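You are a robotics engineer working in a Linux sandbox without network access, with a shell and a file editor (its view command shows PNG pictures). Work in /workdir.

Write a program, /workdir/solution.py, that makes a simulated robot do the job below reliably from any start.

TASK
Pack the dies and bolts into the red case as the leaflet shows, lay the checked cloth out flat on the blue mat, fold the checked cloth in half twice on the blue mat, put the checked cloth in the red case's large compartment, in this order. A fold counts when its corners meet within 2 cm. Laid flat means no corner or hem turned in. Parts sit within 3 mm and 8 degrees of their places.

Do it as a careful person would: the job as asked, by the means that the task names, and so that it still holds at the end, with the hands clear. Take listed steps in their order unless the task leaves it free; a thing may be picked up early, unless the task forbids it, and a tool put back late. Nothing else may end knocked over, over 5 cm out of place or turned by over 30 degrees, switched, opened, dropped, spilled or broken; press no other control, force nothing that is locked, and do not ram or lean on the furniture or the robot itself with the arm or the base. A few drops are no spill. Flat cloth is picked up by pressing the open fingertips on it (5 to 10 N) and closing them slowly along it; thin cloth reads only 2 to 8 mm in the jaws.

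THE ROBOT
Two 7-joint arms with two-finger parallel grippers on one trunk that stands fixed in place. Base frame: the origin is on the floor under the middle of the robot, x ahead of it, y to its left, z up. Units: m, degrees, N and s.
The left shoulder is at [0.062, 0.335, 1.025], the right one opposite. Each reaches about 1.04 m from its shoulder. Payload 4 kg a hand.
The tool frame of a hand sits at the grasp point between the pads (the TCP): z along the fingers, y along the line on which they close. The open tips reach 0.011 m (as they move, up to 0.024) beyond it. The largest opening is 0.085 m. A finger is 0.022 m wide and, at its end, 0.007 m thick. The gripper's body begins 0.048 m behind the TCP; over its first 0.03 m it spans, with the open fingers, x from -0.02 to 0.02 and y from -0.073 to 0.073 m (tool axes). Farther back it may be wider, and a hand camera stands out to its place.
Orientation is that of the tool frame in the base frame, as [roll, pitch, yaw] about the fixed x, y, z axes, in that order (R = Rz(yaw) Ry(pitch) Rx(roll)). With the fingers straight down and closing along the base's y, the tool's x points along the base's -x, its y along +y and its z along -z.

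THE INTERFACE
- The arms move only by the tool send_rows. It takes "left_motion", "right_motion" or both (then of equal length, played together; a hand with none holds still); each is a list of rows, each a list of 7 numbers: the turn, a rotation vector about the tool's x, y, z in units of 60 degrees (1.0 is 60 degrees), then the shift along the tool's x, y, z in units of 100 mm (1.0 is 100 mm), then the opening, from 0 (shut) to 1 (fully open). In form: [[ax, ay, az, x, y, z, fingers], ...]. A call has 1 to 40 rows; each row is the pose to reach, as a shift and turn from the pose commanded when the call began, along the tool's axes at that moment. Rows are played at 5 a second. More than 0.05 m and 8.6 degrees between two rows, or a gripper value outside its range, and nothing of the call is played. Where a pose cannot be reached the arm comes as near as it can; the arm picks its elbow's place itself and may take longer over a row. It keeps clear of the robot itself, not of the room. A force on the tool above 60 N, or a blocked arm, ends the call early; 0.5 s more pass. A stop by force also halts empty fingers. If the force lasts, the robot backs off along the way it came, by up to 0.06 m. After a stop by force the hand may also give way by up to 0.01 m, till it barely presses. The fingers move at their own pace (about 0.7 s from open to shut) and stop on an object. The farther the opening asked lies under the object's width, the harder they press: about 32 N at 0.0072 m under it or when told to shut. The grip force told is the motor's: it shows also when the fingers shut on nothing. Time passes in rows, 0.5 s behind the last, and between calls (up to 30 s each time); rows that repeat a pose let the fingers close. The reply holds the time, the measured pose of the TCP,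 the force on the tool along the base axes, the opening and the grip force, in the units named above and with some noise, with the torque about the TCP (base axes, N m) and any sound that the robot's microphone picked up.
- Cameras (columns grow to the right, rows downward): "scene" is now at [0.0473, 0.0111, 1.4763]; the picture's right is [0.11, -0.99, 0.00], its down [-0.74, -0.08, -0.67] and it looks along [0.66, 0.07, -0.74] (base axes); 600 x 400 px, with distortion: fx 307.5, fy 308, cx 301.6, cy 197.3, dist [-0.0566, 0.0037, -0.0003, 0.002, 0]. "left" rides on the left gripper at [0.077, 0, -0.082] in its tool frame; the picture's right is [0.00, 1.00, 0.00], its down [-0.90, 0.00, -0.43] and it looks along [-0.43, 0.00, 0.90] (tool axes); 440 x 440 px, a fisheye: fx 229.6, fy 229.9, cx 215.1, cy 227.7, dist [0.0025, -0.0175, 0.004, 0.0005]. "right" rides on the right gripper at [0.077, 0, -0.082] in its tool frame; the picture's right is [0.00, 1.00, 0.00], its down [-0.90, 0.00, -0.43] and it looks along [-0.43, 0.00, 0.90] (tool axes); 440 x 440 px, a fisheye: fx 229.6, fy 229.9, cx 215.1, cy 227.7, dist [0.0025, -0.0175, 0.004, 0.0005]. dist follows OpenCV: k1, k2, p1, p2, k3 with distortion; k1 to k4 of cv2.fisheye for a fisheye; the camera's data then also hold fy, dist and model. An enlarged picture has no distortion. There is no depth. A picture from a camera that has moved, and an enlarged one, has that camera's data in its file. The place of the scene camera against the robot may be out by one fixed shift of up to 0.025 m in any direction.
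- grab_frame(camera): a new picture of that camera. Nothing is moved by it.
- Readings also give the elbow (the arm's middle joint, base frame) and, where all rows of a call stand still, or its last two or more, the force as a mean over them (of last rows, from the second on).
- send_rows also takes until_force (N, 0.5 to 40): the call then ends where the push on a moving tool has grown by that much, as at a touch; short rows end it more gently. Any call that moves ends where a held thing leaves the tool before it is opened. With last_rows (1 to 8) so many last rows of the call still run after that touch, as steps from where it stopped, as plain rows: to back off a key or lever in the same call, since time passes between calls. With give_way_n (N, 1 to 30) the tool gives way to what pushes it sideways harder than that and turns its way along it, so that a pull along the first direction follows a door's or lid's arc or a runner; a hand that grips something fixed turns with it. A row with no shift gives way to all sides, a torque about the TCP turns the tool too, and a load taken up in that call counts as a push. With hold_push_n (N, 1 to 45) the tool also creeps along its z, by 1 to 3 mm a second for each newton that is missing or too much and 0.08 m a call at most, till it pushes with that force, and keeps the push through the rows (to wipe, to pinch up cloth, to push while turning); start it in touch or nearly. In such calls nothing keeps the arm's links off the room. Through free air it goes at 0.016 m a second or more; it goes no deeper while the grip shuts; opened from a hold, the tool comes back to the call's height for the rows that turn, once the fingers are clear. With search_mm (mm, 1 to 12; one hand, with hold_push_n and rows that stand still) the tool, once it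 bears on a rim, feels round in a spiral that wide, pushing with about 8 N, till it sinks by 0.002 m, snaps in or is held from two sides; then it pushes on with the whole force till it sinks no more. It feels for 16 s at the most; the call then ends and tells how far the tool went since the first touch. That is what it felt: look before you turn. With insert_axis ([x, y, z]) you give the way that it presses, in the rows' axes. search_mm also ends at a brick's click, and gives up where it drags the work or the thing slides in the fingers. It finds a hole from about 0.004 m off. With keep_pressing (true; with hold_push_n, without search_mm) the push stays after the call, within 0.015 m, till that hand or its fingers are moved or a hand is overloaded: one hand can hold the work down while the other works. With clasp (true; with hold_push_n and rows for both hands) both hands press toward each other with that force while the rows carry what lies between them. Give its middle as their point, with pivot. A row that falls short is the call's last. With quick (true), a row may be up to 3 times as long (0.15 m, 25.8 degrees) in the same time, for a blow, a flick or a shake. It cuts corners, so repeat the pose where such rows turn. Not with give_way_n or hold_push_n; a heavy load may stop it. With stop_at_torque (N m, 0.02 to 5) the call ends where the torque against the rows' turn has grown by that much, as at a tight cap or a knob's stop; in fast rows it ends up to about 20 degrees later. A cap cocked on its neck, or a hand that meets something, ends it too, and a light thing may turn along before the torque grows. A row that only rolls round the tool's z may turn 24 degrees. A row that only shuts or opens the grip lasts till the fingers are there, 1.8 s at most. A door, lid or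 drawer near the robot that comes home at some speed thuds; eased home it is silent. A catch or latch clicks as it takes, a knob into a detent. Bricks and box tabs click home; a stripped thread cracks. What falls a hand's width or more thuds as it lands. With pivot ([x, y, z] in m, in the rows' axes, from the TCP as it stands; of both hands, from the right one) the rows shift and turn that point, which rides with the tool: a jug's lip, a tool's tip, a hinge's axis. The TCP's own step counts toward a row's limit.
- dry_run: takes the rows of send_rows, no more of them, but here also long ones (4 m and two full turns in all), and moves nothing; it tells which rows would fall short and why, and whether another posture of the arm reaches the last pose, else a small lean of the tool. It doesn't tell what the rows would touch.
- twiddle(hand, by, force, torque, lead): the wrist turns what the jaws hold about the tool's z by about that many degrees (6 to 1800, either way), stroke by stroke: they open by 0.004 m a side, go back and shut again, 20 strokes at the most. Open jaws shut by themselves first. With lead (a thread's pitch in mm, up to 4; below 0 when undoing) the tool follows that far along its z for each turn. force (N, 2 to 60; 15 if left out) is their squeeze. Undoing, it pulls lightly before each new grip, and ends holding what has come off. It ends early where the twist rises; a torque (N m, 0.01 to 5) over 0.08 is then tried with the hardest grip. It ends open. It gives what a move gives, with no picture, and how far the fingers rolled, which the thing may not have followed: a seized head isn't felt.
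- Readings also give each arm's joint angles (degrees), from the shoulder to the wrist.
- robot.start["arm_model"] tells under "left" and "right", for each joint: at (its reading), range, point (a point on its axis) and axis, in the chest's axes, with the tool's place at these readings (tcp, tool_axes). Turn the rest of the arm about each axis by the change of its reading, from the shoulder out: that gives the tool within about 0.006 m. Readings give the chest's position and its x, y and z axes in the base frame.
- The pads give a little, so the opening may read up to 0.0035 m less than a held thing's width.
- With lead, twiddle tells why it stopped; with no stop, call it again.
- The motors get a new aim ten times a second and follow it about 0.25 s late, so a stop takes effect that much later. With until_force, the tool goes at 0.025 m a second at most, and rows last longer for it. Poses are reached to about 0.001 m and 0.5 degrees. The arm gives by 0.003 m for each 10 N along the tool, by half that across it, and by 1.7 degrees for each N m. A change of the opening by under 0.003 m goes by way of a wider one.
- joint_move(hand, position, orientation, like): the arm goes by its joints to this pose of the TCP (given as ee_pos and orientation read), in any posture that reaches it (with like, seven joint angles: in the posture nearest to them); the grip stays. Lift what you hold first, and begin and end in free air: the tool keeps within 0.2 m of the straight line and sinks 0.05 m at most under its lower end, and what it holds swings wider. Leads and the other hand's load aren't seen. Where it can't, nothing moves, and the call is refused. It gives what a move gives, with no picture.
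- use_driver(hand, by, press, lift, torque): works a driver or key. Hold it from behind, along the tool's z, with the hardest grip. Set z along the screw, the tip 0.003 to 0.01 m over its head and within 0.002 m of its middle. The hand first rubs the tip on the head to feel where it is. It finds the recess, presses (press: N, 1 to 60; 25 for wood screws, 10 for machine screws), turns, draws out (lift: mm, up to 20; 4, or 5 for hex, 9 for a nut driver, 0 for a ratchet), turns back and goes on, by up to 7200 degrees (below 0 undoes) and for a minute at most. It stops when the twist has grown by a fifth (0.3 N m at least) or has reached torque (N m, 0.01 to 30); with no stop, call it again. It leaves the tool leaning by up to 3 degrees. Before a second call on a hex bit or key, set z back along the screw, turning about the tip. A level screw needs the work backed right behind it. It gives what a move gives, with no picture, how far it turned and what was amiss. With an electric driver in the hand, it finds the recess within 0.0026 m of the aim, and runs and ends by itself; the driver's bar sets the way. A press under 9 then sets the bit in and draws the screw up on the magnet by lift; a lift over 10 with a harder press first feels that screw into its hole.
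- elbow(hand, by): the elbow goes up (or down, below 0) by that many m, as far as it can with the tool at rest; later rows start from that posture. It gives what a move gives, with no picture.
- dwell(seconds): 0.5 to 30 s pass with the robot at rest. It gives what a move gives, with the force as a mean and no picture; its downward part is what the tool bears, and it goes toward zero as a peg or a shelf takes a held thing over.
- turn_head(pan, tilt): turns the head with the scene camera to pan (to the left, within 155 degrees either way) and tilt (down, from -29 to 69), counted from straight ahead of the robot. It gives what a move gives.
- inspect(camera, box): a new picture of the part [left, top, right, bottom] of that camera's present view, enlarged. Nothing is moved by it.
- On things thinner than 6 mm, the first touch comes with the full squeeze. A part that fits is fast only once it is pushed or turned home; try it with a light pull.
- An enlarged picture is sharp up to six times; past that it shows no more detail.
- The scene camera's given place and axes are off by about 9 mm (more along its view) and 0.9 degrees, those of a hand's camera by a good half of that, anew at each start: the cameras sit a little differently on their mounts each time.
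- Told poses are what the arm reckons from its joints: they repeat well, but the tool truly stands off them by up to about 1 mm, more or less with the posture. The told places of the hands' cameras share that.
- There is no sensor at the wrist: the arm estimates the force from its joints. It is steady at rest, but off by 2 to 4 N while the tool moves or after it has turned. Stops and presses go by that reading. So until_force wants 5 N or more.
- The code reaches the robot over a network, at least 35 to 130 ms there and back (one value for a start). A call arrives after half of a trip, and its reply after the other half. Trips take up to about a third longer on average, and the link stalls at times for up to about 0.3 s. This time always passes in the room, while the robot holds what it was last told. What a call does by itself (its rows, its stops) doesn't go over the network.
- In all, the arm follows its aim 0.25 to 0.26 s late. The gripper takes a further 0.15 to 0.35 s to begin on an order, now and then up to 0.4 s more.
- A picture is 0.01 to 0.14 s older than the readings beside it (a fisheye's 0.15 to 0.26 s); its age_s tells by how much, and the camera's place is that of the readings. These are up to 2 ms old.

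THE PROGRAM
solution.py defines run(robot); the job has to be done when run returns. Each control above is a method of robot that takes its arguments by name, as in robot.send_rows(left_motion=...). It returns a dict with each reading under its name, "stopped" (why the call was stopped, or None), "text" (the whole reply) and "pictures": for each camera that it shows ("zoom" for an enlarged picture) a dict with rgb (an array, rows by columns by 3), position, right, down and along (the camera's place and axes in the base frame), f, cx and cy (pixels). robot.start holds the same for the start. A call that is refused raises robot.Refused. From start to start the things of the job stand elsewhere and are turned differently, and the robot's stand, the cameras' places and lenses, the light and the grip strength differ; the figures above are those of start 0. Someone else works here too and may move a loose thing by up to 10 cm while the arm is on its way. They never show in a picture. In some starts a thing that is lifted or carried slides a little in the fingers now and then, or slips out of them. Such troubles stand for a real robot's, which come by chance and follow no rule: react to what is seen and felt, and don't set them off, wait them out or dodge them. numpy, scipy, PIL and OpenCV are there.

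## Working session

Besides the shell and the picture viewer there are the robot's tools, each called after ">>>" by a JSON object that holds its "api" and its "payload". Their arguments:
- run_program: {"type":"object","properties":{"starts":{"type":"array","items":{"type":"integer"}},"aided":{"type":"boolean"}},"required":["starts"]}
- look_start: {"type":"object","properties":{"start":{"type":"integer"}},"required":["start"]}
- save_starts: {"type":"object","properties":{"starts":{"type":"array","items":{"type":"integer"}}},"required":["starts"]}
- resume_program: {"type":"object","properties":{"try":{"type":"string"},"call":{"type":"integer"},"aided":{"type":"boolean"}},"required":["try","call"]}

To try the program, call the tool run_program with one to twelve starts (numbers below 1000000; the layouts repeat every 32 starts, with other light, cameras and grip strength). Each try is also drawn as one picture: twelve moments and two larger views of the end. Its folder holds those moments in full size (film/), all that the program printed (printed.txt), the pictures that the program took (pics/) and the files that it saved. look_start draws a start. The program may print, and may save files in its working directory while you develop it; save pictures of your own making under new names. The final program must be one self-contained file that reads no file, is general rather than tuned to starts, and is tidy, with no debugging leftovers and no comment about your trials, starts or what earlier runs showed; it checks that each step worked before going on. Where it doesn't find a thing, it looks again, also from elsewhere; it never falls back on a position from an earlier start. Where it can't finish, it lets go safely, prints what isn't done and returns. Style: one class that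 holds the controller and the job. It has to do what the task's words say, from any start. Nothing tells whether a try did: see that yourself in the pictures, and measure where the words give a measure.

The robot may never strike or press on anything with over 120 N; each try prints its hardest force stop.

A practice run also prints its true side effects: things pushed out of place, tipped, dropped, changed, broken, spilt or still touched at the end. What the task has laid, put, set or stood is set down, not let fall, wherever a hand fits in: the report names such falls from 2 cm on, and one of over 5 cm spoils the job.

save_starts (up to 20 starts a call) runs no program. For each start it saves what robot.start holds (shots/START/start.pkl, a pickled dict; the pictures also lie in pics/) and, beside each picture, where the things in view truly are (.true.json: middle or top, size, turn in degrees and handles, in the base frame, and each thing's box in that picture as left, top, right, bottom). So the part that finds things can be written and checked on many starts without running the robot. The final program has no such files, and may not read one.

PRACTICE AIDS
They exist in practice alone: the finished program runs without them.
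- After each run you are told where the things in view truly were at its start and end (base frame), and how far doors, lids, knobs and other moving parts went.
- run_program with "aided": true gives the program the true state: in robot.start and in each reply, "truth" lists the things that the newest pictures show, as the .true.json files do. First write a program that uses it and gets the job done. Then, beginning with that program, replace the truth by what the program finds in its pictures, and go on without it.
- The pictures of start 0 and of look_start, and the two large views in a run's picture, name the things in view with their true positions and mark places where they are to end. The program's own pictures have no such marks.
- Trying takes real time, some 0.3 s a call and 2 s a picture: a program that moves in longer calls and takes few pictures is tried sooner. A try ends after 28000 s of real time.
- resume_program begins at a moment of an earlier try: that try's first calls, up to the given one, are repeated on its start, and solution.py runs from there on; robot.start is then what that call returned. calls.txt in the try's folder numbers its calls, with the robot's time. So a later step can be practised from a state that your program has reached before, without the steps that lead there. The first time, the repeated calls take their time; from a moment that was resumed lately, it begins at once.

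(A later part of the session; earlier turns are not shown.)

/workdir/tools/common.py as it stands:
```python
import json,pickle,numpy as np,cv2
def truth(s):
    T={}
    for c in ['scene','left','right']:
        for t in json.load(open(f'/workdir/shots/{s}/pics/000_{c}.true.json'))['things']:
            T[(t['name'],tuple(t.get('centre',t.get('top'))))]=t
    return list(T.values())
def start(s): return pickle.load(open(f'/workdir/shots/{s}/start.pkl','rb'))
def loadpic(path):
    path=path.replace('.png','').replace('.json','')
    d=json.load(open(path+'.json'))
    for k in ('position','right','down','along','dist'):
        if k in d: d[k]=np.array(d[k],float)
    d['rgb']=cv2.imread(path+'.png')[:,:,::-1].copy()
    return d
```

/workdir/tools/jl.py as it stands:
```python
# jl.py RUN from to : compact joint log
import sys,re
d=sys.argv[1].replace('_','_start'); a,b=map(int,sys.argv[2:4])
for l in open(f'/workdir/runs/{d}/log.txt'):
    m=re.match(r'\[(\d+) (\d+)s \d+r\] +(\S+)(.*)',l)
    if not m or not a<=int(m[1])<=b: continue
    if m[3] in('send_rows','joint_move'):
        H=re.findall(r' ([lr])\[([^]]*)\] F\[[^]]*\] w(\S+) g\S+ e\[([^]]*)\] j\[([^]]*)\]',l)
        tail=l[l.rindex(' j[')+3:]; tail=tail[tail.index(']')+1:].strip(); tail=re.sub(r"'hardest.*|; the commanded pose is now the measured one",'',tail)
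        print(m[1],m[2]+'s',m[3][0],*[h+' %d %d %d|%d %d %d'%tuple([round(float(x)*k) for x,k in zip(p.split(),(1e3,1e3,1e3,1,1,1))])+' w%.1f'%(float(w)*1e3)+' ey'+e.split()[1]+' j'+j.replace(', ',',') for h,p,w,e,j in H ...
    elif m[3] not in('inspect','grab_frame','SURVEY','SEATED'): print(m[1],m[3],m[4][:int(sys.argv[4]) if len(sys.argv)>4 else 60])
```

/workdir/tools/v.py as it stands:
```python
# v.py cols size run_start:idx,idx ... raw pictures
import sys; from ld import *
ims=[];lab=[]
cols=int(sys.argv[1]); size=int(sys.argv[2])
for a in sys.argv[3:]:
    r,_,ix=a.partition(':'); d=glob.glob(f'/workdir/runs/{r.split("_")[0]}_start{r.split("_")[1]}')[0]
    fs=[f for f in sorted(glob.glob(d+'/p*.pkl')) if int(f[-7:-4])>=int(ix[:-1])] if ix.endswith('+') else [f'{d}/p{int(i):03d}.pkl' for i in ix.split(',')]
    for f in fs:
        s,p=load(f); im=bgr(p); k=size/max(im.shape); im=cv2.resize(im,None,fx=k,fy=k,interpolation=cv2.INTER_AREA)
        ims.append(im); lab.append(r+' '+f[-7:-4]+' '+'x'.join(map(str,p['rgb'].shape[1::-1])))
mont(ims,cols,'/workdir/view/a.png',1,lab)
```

View /workdir/view/a.png

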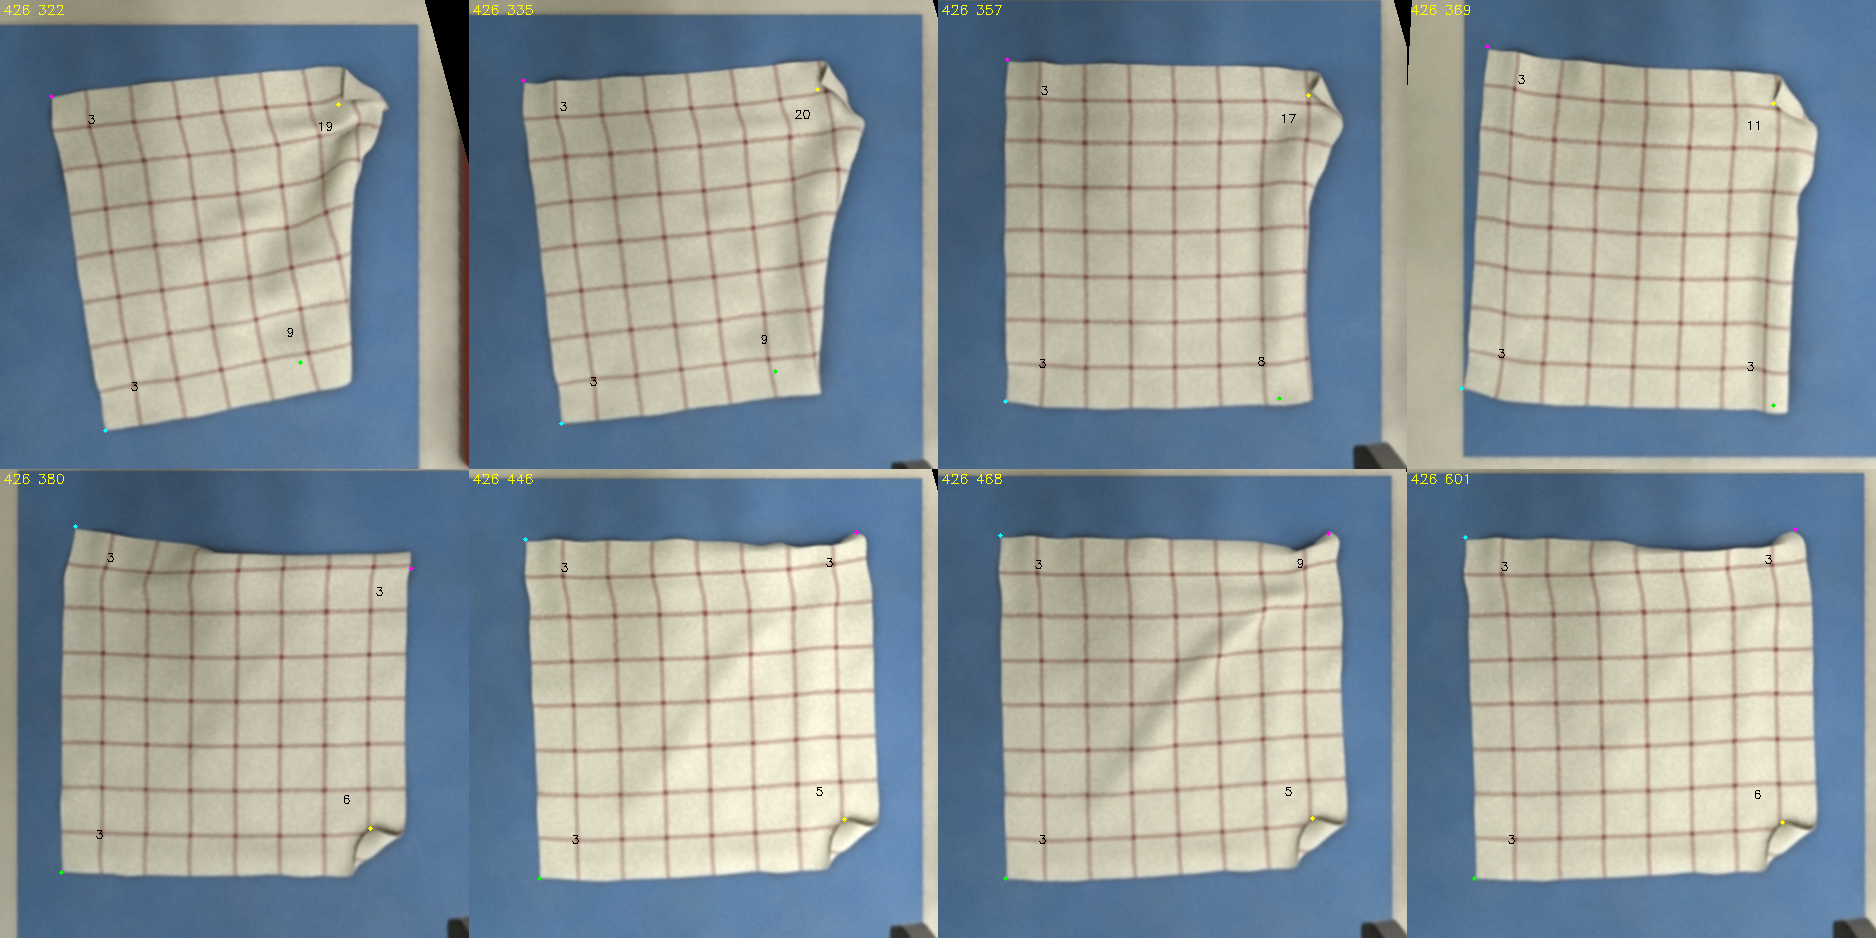

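```bash
cd /workdir/tools && python3 v.py 4 400 054_432:200,211,222,224,228,230,317,319 && cat ../src/07_shapes.py && cat ld.py && awk -F'[][ ]' '$2>=211 && $2<=219 || $2>=319 && $2<=322' ../runs/054_start432/log.txt | grep -v TRUE | sed 's/  */ /g; s/\(\.[0-9][0-9][0-9][0-9]\)[0-9]*/\1/g; s/ [0-9]*s [0-9]*r\]//; s/ e\[.*j\[[^]]*\]//' | cut -c1-190
```

```text
def spot_of(seen):
    """The level point under the middle of a sighted part."""
    return (seen.base + seen.axis * seen.shape.height / 2)[:2]


def contour_of(shape, base, axis, eye):
    """Points on a turned shape's edges that show from a camera's place, and the edges' directions."""
    aside = unit(np.cross(axis, eye - base))
    plane = np.array([aside, np.cross(axis, aside)])
    points, tangents, rims = [], [], list(shape.rims)
    for radius, low, high in shape.drums:
        rims += [(radius, low), (radius, high)]
        heights, sides = combinations(np.arange(low + 0.001, high, 0.002), (-1, 1)).T
        points.append(np.outer(heights, axis) + np.outer(sides * radius, aside))
        tangents.append(np.tile(axis * 0.002, (len(heights), 1)))
    for radius, height in rims:
        angles = np.arange(0, 360, np.degrees(0.002 / radius))
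        # Seen from the side, a rim between the two ends hardly shows.
        weight = 1 if height in (0, shape.height) else np.clip(2.5 * abs(axis @ unit(eye - base)) - 0.3, 0.1, 1)
        points.append(height * axis + radius * direction(angles) @ plane)
        tangents.append(0.002 * weight * direction(angles + 90) @ plane)
    points, tangents = np.vstack(points), np.vstack(tangents)
    rays = points + np.arange(0.002, 0.045, 0.003)[:, None, None] * unit(eye - base - points)
    heights, radii = rays @ axis, length(rays @ plane.T)
    solid = np.any([(radii < radius - 1e-4) & (low < heights) & (heights < high)
                    for radius, low, high in shape.drums], axis=0)
    shows = ~(solid & ((radii > shape.bore[0]) | (heights < shape.bore[1]))).any(0)
    return base + points[shows], tangents[shows]


def edge_map(rgb, blur):
    """For each pixel how clearly an edge runs through it, as a vector at twice the edge's angle."""
    shade = np.dstack([np.log(rgb + 25), 5 * blueness(rgb).clip(-0.07, 0.15)]).astype(np.float32)
    shade = cv2.GaussianBlur(shade, (0, 0), blur)
    down, right = np.gradient(shade, axis=(0, 1))
    steep = np.sqrt((down ** 2 + right ** 2).sum(-1)) + 1e-6
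    scale = steep * (cv2.dilate(steep, disc(round(1.5 * blur))) + 0.04 / blur)
    return np.dstack([(down ** 2 - right ** 2).sum(-1), -2 * (down * right).sum(-1)]) / scale[..., None]


def along_lines(*lines):
    """Points every 2 mm along some lines, each given by its corners, and the lines' directions."""
    points, tangents = [], []
    for first, last in (pair for corners in lines for pair in itertools.pairwise(np.array(corners))):
        count = round(length(last - first) / 0.002)
        points.append(np.linspace(first, last, 2 * count + 1)[1::2])
        tangents.append(np.tile((last - first) / count, (count, 1)))
    return np.vstack(points), np.vstack(tangents)


def twists(shifts=(), turns=()):
    """Rows (shift, rotation vector) from some shifts, and some turns in degrees."""
    return np.array([(*shift, 0, 0, 0) for shift in shifts]
                    + [(0, 0, 0, *np.radians(turn)) for turn in turns])
import sys,pickle,glob,re; sys.path.insert(0,'/workdir/tools')
from core import *
import core
from mont import mont
np.set_printoptions(precision=4,suppress=True,linewidth=200)
class U(pickle.Unpickler):
    def find_class(s,m,n):
        try: return super().find_class(m,n)
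        except Exception: return getattr(core,n)
def load(f):
    d=U(open(f,'rb')).load(); s=DieSetJob.__new__(DieSetJob); s.white_balance=dict.fromkeys(('left','right','scene'),1.); s.__dict__.update(d['state']); s.readings=d['readings']; s.note=print
    s.loose=[Sighting({q.shape.name:q.shape for q in SEATS}[x[0]],*x[1:]) for x in d['state'].get('loose_',[])]; s.packed=[SEATS[i] for i in d['state'].get('packed_',[])]
    p=s.prepare(d['pic'],d['pic']['camera']); s.cam=p['camera']
    s.tt=lambda q:s.to_table(s.cam,q,np.eye(3))[0]
    s.true=lambda n:[t for t in s.readings.get('truth',[]) if n in t['name']]
    return s,p
def top(s,p,c=(0,0),half=.18,step=.001,z=.003):
    return np.nan_to_num(s.colours(p,at_height(level_grid(c,half,step),z)))[::-1,::-1,::-1].clip(0,255).astype(np.uint8).copy()
def bgr(p): return p['rgb'][...,::-1].astype(np.uint8).copy()
def recal(d):
    """calibration of an old run, redone with the present code"""
    fs=sorted(glob.glob(d+'/p*.pkl')); s,_=load(fs[7]); st=pickle.load(open(f"/workdir/shots/{d.split('start')[1]}/start.pkl",'rb'))
    for k in (0,3):
        V=[load(f)[1] for f in fs[k:k+3]]; h=V[0]['camera']; s.readings=st; V=[s.prepare(st['pictures'][h],h)]+V; s.readings=load(fs[k+2])[0].readings; s.chance=np.random.default_rng(0); s.e=s.calibrate(h,V)
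    return s
def upd(f,s0):
    s,p=load(f); s.frame=s0.frame; s.mount=s0.mount; s.white_balance=s0.white_balance; s.chance=np.random.default_rng(0); return s,p
[211 inspect {'camera': 'left', 'box': [155, 206, 283, 288]}
[211 CLOSE bolt [-0.099 -0.0515 0.0058] [-0.875 -0.4728 0.1041] [0.46, 0.46]
[212 send_rows {'left_motion': 3} l[ -0.142 -0.0752 0.0489 -149.7678 -42. 0.1 0.029 ] F[-2.0, 0.6, -1.2] w0.0295 g0.1 
[213 send_rows {'left_motion': 5, 'until_force': 12} l[ -0.1412 -0.0748 0.0272 -149.7678 -42. 0.2 0.029 ] F[-0.5, -0.2, 0.5] w0.0295 g0.1 
[214 send_rows {'left_motion': 2} l[ -0.1426 -0.0752 0.028 -149.6678 -42. 0.2 0. ] F[0.3, -1.2, 1.7] w0.0115 g28.2 
[215 send_rows {'left_motion': 2} l[ -0.1427 -0.0754 0.0557 -149.6678 -41.9 0.2 0. ] F[0.4, -1.0, 0.2] w0.0115 g28.4 
[216 send_rows {'left_motion': 28} l[-0.1044 -0.0604 0.0856 43.4322 42.2 0.5 0. ] F[-1.5, -1.2, -1.9] w0.0115 g27.9 
[217 send_rows {'left_motion': 3} l[-0.1054 -0.0595 0.0647 43.9322 42.3 -0.4 0. ] F[-1.0, -1.4, -2.8] w0.0115 g28.1 
[218 send_rows {'left_motion': 14, 'until_force': 6} l[-0.1052 -0.0596 0.0602 44.2322 41.9 0. 0. ] F[-1.3, 1.0, 1.5] w0.0115 g27.5 stopped in row 9 (left hand): the force on the tool changed
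[218 LOWER [0.0001 0.0003 0.0066]
[219 send_rows {'left_motion': 6} l[-0.1055 -0.0603 0.1054 44.2322 41.8 0. 0.0175] F[0.3, 0.4, -0.4] w0.0177 g0.0 
[219 MOVE bolt 11.0 right [ -0.0922 -0.0506 0.0584 107.7831 24. 0. 0.029 ] [ 0.0852 -0.2677 0.0604 25.1411 24. 0. 0.018 ] [ 0.0875 -0.2665 0.004 ] True
[319 inspect {'camera': 'right', 'box': [150, 214, 270, 293]}
[319 CLOSE bolt [-0.0927 -0.0482 0.0058] [0.9918 0.0744 0.1041] [0.17, 0.53]
[319 MOVE bolt 258.0 left [-0.0592 -0.0456 0.0282 4.2896 30. 0. 0.029 ] [ -0.1421 -0.1248 0.0282 -150. 29.9678 0. 0.018 ] [-0.113 -0.108 0.0058] False
[320 send_rows {'right_motion': 27, 'left_motion': 27} l[-0.0591 -0.0454 0.0584 4.2322 29.9 -0.1 0.06 ] F[-0.5, 0.4, 0.5] w0.0605 g0.1 {'hardest press of base, trunk or arm so far': '38 N'}
[321 inspect {'camera': 'left', 'box': [158, 274, 277, 387]}
[321 CLOSE bolt [-0.0594 -0.0474 0.0058] [-0.9923 -0.0673 0.1041] [0.29, 0.34]
[322 send_rows {'right_motion': 12, 'left_motion': 12} l[ -0.1521 0.0076 0.2226 -46.0678 13.3 1.1 0.085 ] F[0.6, 2.1, 1.0] w0.0853 g0.2 {'hardest press of base, trunk or arm so far': '38 N'}
```

View /workdir/view/a.png

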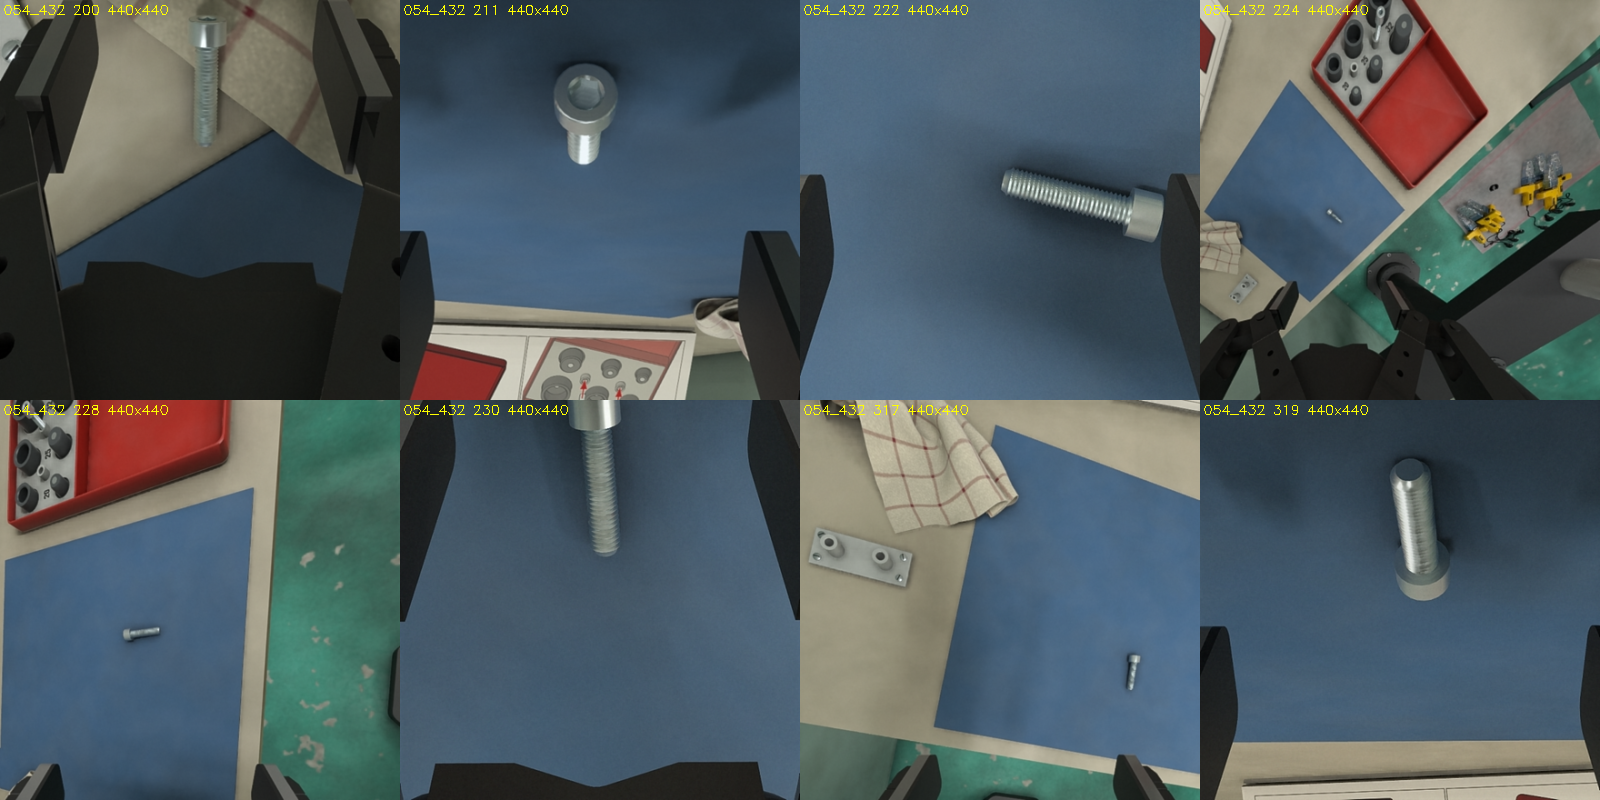

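```bash
cd /workdir/tools && python3 jl.py 054_432 294 301 230; python3 jl.py 054_391 398 403 260
```

```text
294 MOVE  bolt 267.0 left [ 0.0838  0.1354  0.0238 30.     60.      0.      0.029 ] [ -0.1055  -0.102    0.0586  38.4923 -24.0257   0.       0.018 ] [-0.113 -0.108  0.002] False
295 872s j l -127 262 196|35 26 -11 w85.3 ey0.24 j14,19,11,114,11,21,-47 
296 874s j l -127 262 196|35 26 -11 w85.3 ey0.29 j-4,20,-13,113,33,24,-67 
297 877s s l 84 134 55|31 60 -1 w60.5 ey-0.02 j48,68,35,82,70,24,-134 r -314 -515 200|0 0 0 w85.3 ey-0.48 j-50,16,-35,113,11,54,9 
298 CLOSE  bolt [0.0904 0.1472 0.0058] [0.632  0.768  0.1041] [0.19, 0.28]
298 TRUE  [([0.086, -0.325, 0.025], 0), ([-0.071, -0.047, 0.007], 85)]
298 TIGHT  -0.017 0
299 883s s l -310 274 203|0 1 1 w85.3 ey0.38 j-50,19,-62,116,22,56,-23 r -313 -517 199|0 0 0 w85.3 ey-0.48 j-50,16,-35,113,11,54,9 {'the left upper arm leant on something, up to 34 N': '', 
300 886s j l -310 275 203|0 0 1 w85.3 ey0.29 j-13,10,-15,117,4,53,-4 {'the left upper arm leant on something, up to 38 N': '', 
301 889s s l 64 207 225|-39 13 2 w85.3 ey0.3 j-4,52,-20,44,12,74,29 r -313 -515 200|0 0 0 w85.3 ey-0.48 j-50,16,-35,113,11,54,9 
398 1033s s l -95 58 28|89 12 0 w1.5 ey0.09 j32,57,11,69,2,59,-116 r 89 61 29|59 43 -1 w1.5 ey-0.33 j10,80,-48,46,32,29,28 
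399 1034s s l -95 59 34|89 12 0 w1.5 ey0.09 j32,56,12,69,2,60,-116 r 84 63 30|59 42 0 w1.5 ey-0.33 j10,80,-48,46,32,30,28 
399 PINCH  True [0.0015, 0.0015]
399 CARRY  [[89, 0, 0], [66, 12, 0], [42, 12, 0], [19, 36, 0], [-5, 24, 0]] [[59, 36, 0], [36, 36, 0], [12, 36, 0], [-11, 24, 0], [-35, 12, 0]]
399 TIGHT  -0.039 1
400 1038s j r 84 63 30|59 42 0 w1.5 ey-0.3 j14,76,-30,47,1,28,44 
401 1046s s l -159 91 306|-5 24 0 w1.5 ey0.38 j-24,34,-80,95,55,68,-62 r -166 -87 306|-35 12 0 w1.5 ey-0.21 j53,34,27,64,-3,81,-65 
402 1047s s l -160 100 307|-5 24 0 w1.5 ey0.38 j-26,34,-81,95,55,68,-61 r -166 -96 306|-34 12 0 w1.5 ey-0.21 j52,33,26,65,-3,80,-64 stopped in row 5 (left hand): the force on the tool changed by as much as was asked; the commanded pose now li
402 SPAN  0.19733372338587887 [0.0015, 0.0015]
402 CARRY  [[-5, 12, 0], [-5, 36, 12], [-5, 36, 12], [-5, 24, 0], [-20, 24, 0]] [[-35, 12, 0], [-35, 12, 0], [-35, 12, 0], [-35, 24, 12], [-20, 36, 0]]
403 1050s j l -159 99 307|-5 24 0 w1.5 ey0.33 j-18,22,-59,96,38,56,-48 
```

```bash
cd /workdir/tools && ls ../runs/054_start432 | grep -v "^p[0-9]"; cat rp.py fake.py; grep -c . ../runs/054_start432/calls.txt; grep -h "leant" ../runs/054_start391/log.txt | sed 's/.*{.the/the/' | cut -c1-200
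```

```text
calls.txt
film
film.png
log.txt
pics
printed.txt
solution.py
start.pkl
"""replay a step from a saved picture state on the kinematic fake: rp.py 052_277 111"""
from ld import *
from fake import Fake
def replay(run,n):
    r,st=run.split('_'); s,p=load(f'/workdir/runs/{r}_start{st}/p{n:03d}.pkl')
    f=Fake.__new__(Fake); f.k=s; f.r=s.readings; f.true=s.frame['left']; f.worst=f.worst2=1; f.t=0; f.swings=0; f.short=0; f.bad=[]
    s.frame['right']=s.frame['left']; s.robot=f
    return s,p,f
"""kinematics-only stand-in for the robot, to check plans offline"""
from common import *
from core import *
import time
np.set_printoptions(precision=4,suppress=True,linewidth=200)
class Fake:
    class Refused(Exception): pass
    def __init__(s,n):
        s.start=start(n); s.k=DieSetJob(s); s.r=dict(s.start); s.n=n
        m=[t for t in truth(n) if t['name']=='blue mat'][0]
        s.true=np.array([*m['top'][:2],.74,m['yaw']+90])
        for f in s.k.frame.values(): f[:]=s.true
        s.k.table_ends=[-9,.443]; s.k.readings=s.r; s.worst=1;s.worst2=1; s.t=0; s.swings=0; s.short=0; s.bad=[]
    def setq(s,h,q,gap=None):
        k=s.k;_,_,p,A=k.chain(h,q[None]);T=Rotation.from_euler('z',s.true[3],degrees=True).as_matrix()
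        s.r[h+'_joint angles']=q.tolist();s.r[h+'_ee_pos']=(T@p[0]+s.true[:3]).tolist();s.r[h+'_orientation']=Rotation.from_matrix(T@A[0]).as_euler('xyz',degrees=True).tolist()
        if gap is not None:k.gap[h]=gap;s.r[h+'_gripper_width']=max(gap,.0028)
        b=k.arm_balls(h,q[None],k.pose(h)[None]);o=k.other(h)
        s.worst=min(s.worst,k.room_clearance(b)[0],.443-.075-b[0,-6,1]);s.flip=getattr(s,'flip',0)+int(min(q[1],q[5])<0);s.worst2=min(s.worst2,k.arms_clearance(b,k.arm_balls(o,k.joints(o)[None],k.pose(o)[None]))[0])
    def joint_move(s,hand,position,orientation,like):
        s.t+=np.abs(s.k.joints(hand)-like).max()/20+.8;s.swings+=1
        for q in np.linspace(s.k.joints(hand),like,20): s.setq(hand,q)
        return dict(s.r,stopped=None,text="")
    def send_rows(s,left_motion=None,right_motion=None,**kw):
        M={h:np.array(m) for h,m in(('left',left_motion),('right',right_motion)) if m}
        P={h:s.k.pose(h) for h in M};s.t+=.6
        for h,m in M.items():
            mm=np.vstack([np.zeros(7),m]);R=Rotation.from_rotvec(mm[:,:3]*60,degrees=True)
            lim=3 if kw.get('quick') else 1
            assert length(np.diff(mm[:,3:6],axis=0)).max()<=.5*lim and np.degrees((R[:-1].inv()*R[1:]).magnitude()).max()<=8.6*lim
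        for i in range(len(next(iter(M.values())))):
            dt=.2
            for h,m in M.items():
                A=tool_axes(P[h]);e=Rotation.from_matrix(A@Rotation.from_rotvec(m[i,:3]*60,degrees=True).as_matrix()).as_euler('xyz',degrees=True)
                q,ok=s.k.follow(h,s.k.joints(h)[None],np.array([[*(P[h][:3]+A@m[i,3:6]*.1),e[2],-e[1],e[0]-180,0]]),5)
                s.short+=not ok[0]
                if not ok[0]: s.bad.append((h,i,q[0].round(),s.k.pose(h).round(2)))
                dt=max(dt,np.abs(q[0]-s.k.joints(h)).max()/35);s.setq(h,q[0],m[i,6]*OPEN)
            s.t+=dt
        return dict(s.r,stopped=None,text="")
    def grab_frame(s,camera): return dict(pictures=s.start['pictures'])
if __name__=='__main__':
  for n in range(32):
    f=Fake(n);j=DieSetJob(f);t=time.time()
    P=list(j.first_pictures.values());ok=j.find_mat(P);j.find_table_ends(P);e=j.frame['left']-f.true;ends=np.array(j.table_ends)
    def cal(h,v): j.frame[h]=f.true.copy()
    j.calibrate=cal;ft=j.find_table_ends;j.find_table_ends=lambda p:ft(p) if len(p)==3 else 0
    vp=j.viewpoint
    def vv(*a):
        p=vp(*a)
        if n in(0,1,3):print('   ',a[0],p)
        return p
    j.viewpoint=vv
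    j.find_workplace()
    print(n,ok,e,ends,'room %.3f arms %.3f t %.0f swings %d short %d cpu %.1f'%(f.worst,f.worst2,f.t,f.swings,f.short,time.time()-t),[j.rest[h][[0,1,3]] for h in HANDS] if n in(0,1,3,5,24) else '')
594
the left upper arm leant on something, up to 13 N': '', 'stopped in row 5 (left hand)': "the force on the tool changed by as much as was asked; the commanded pose now lies on the row's line, as far al
```

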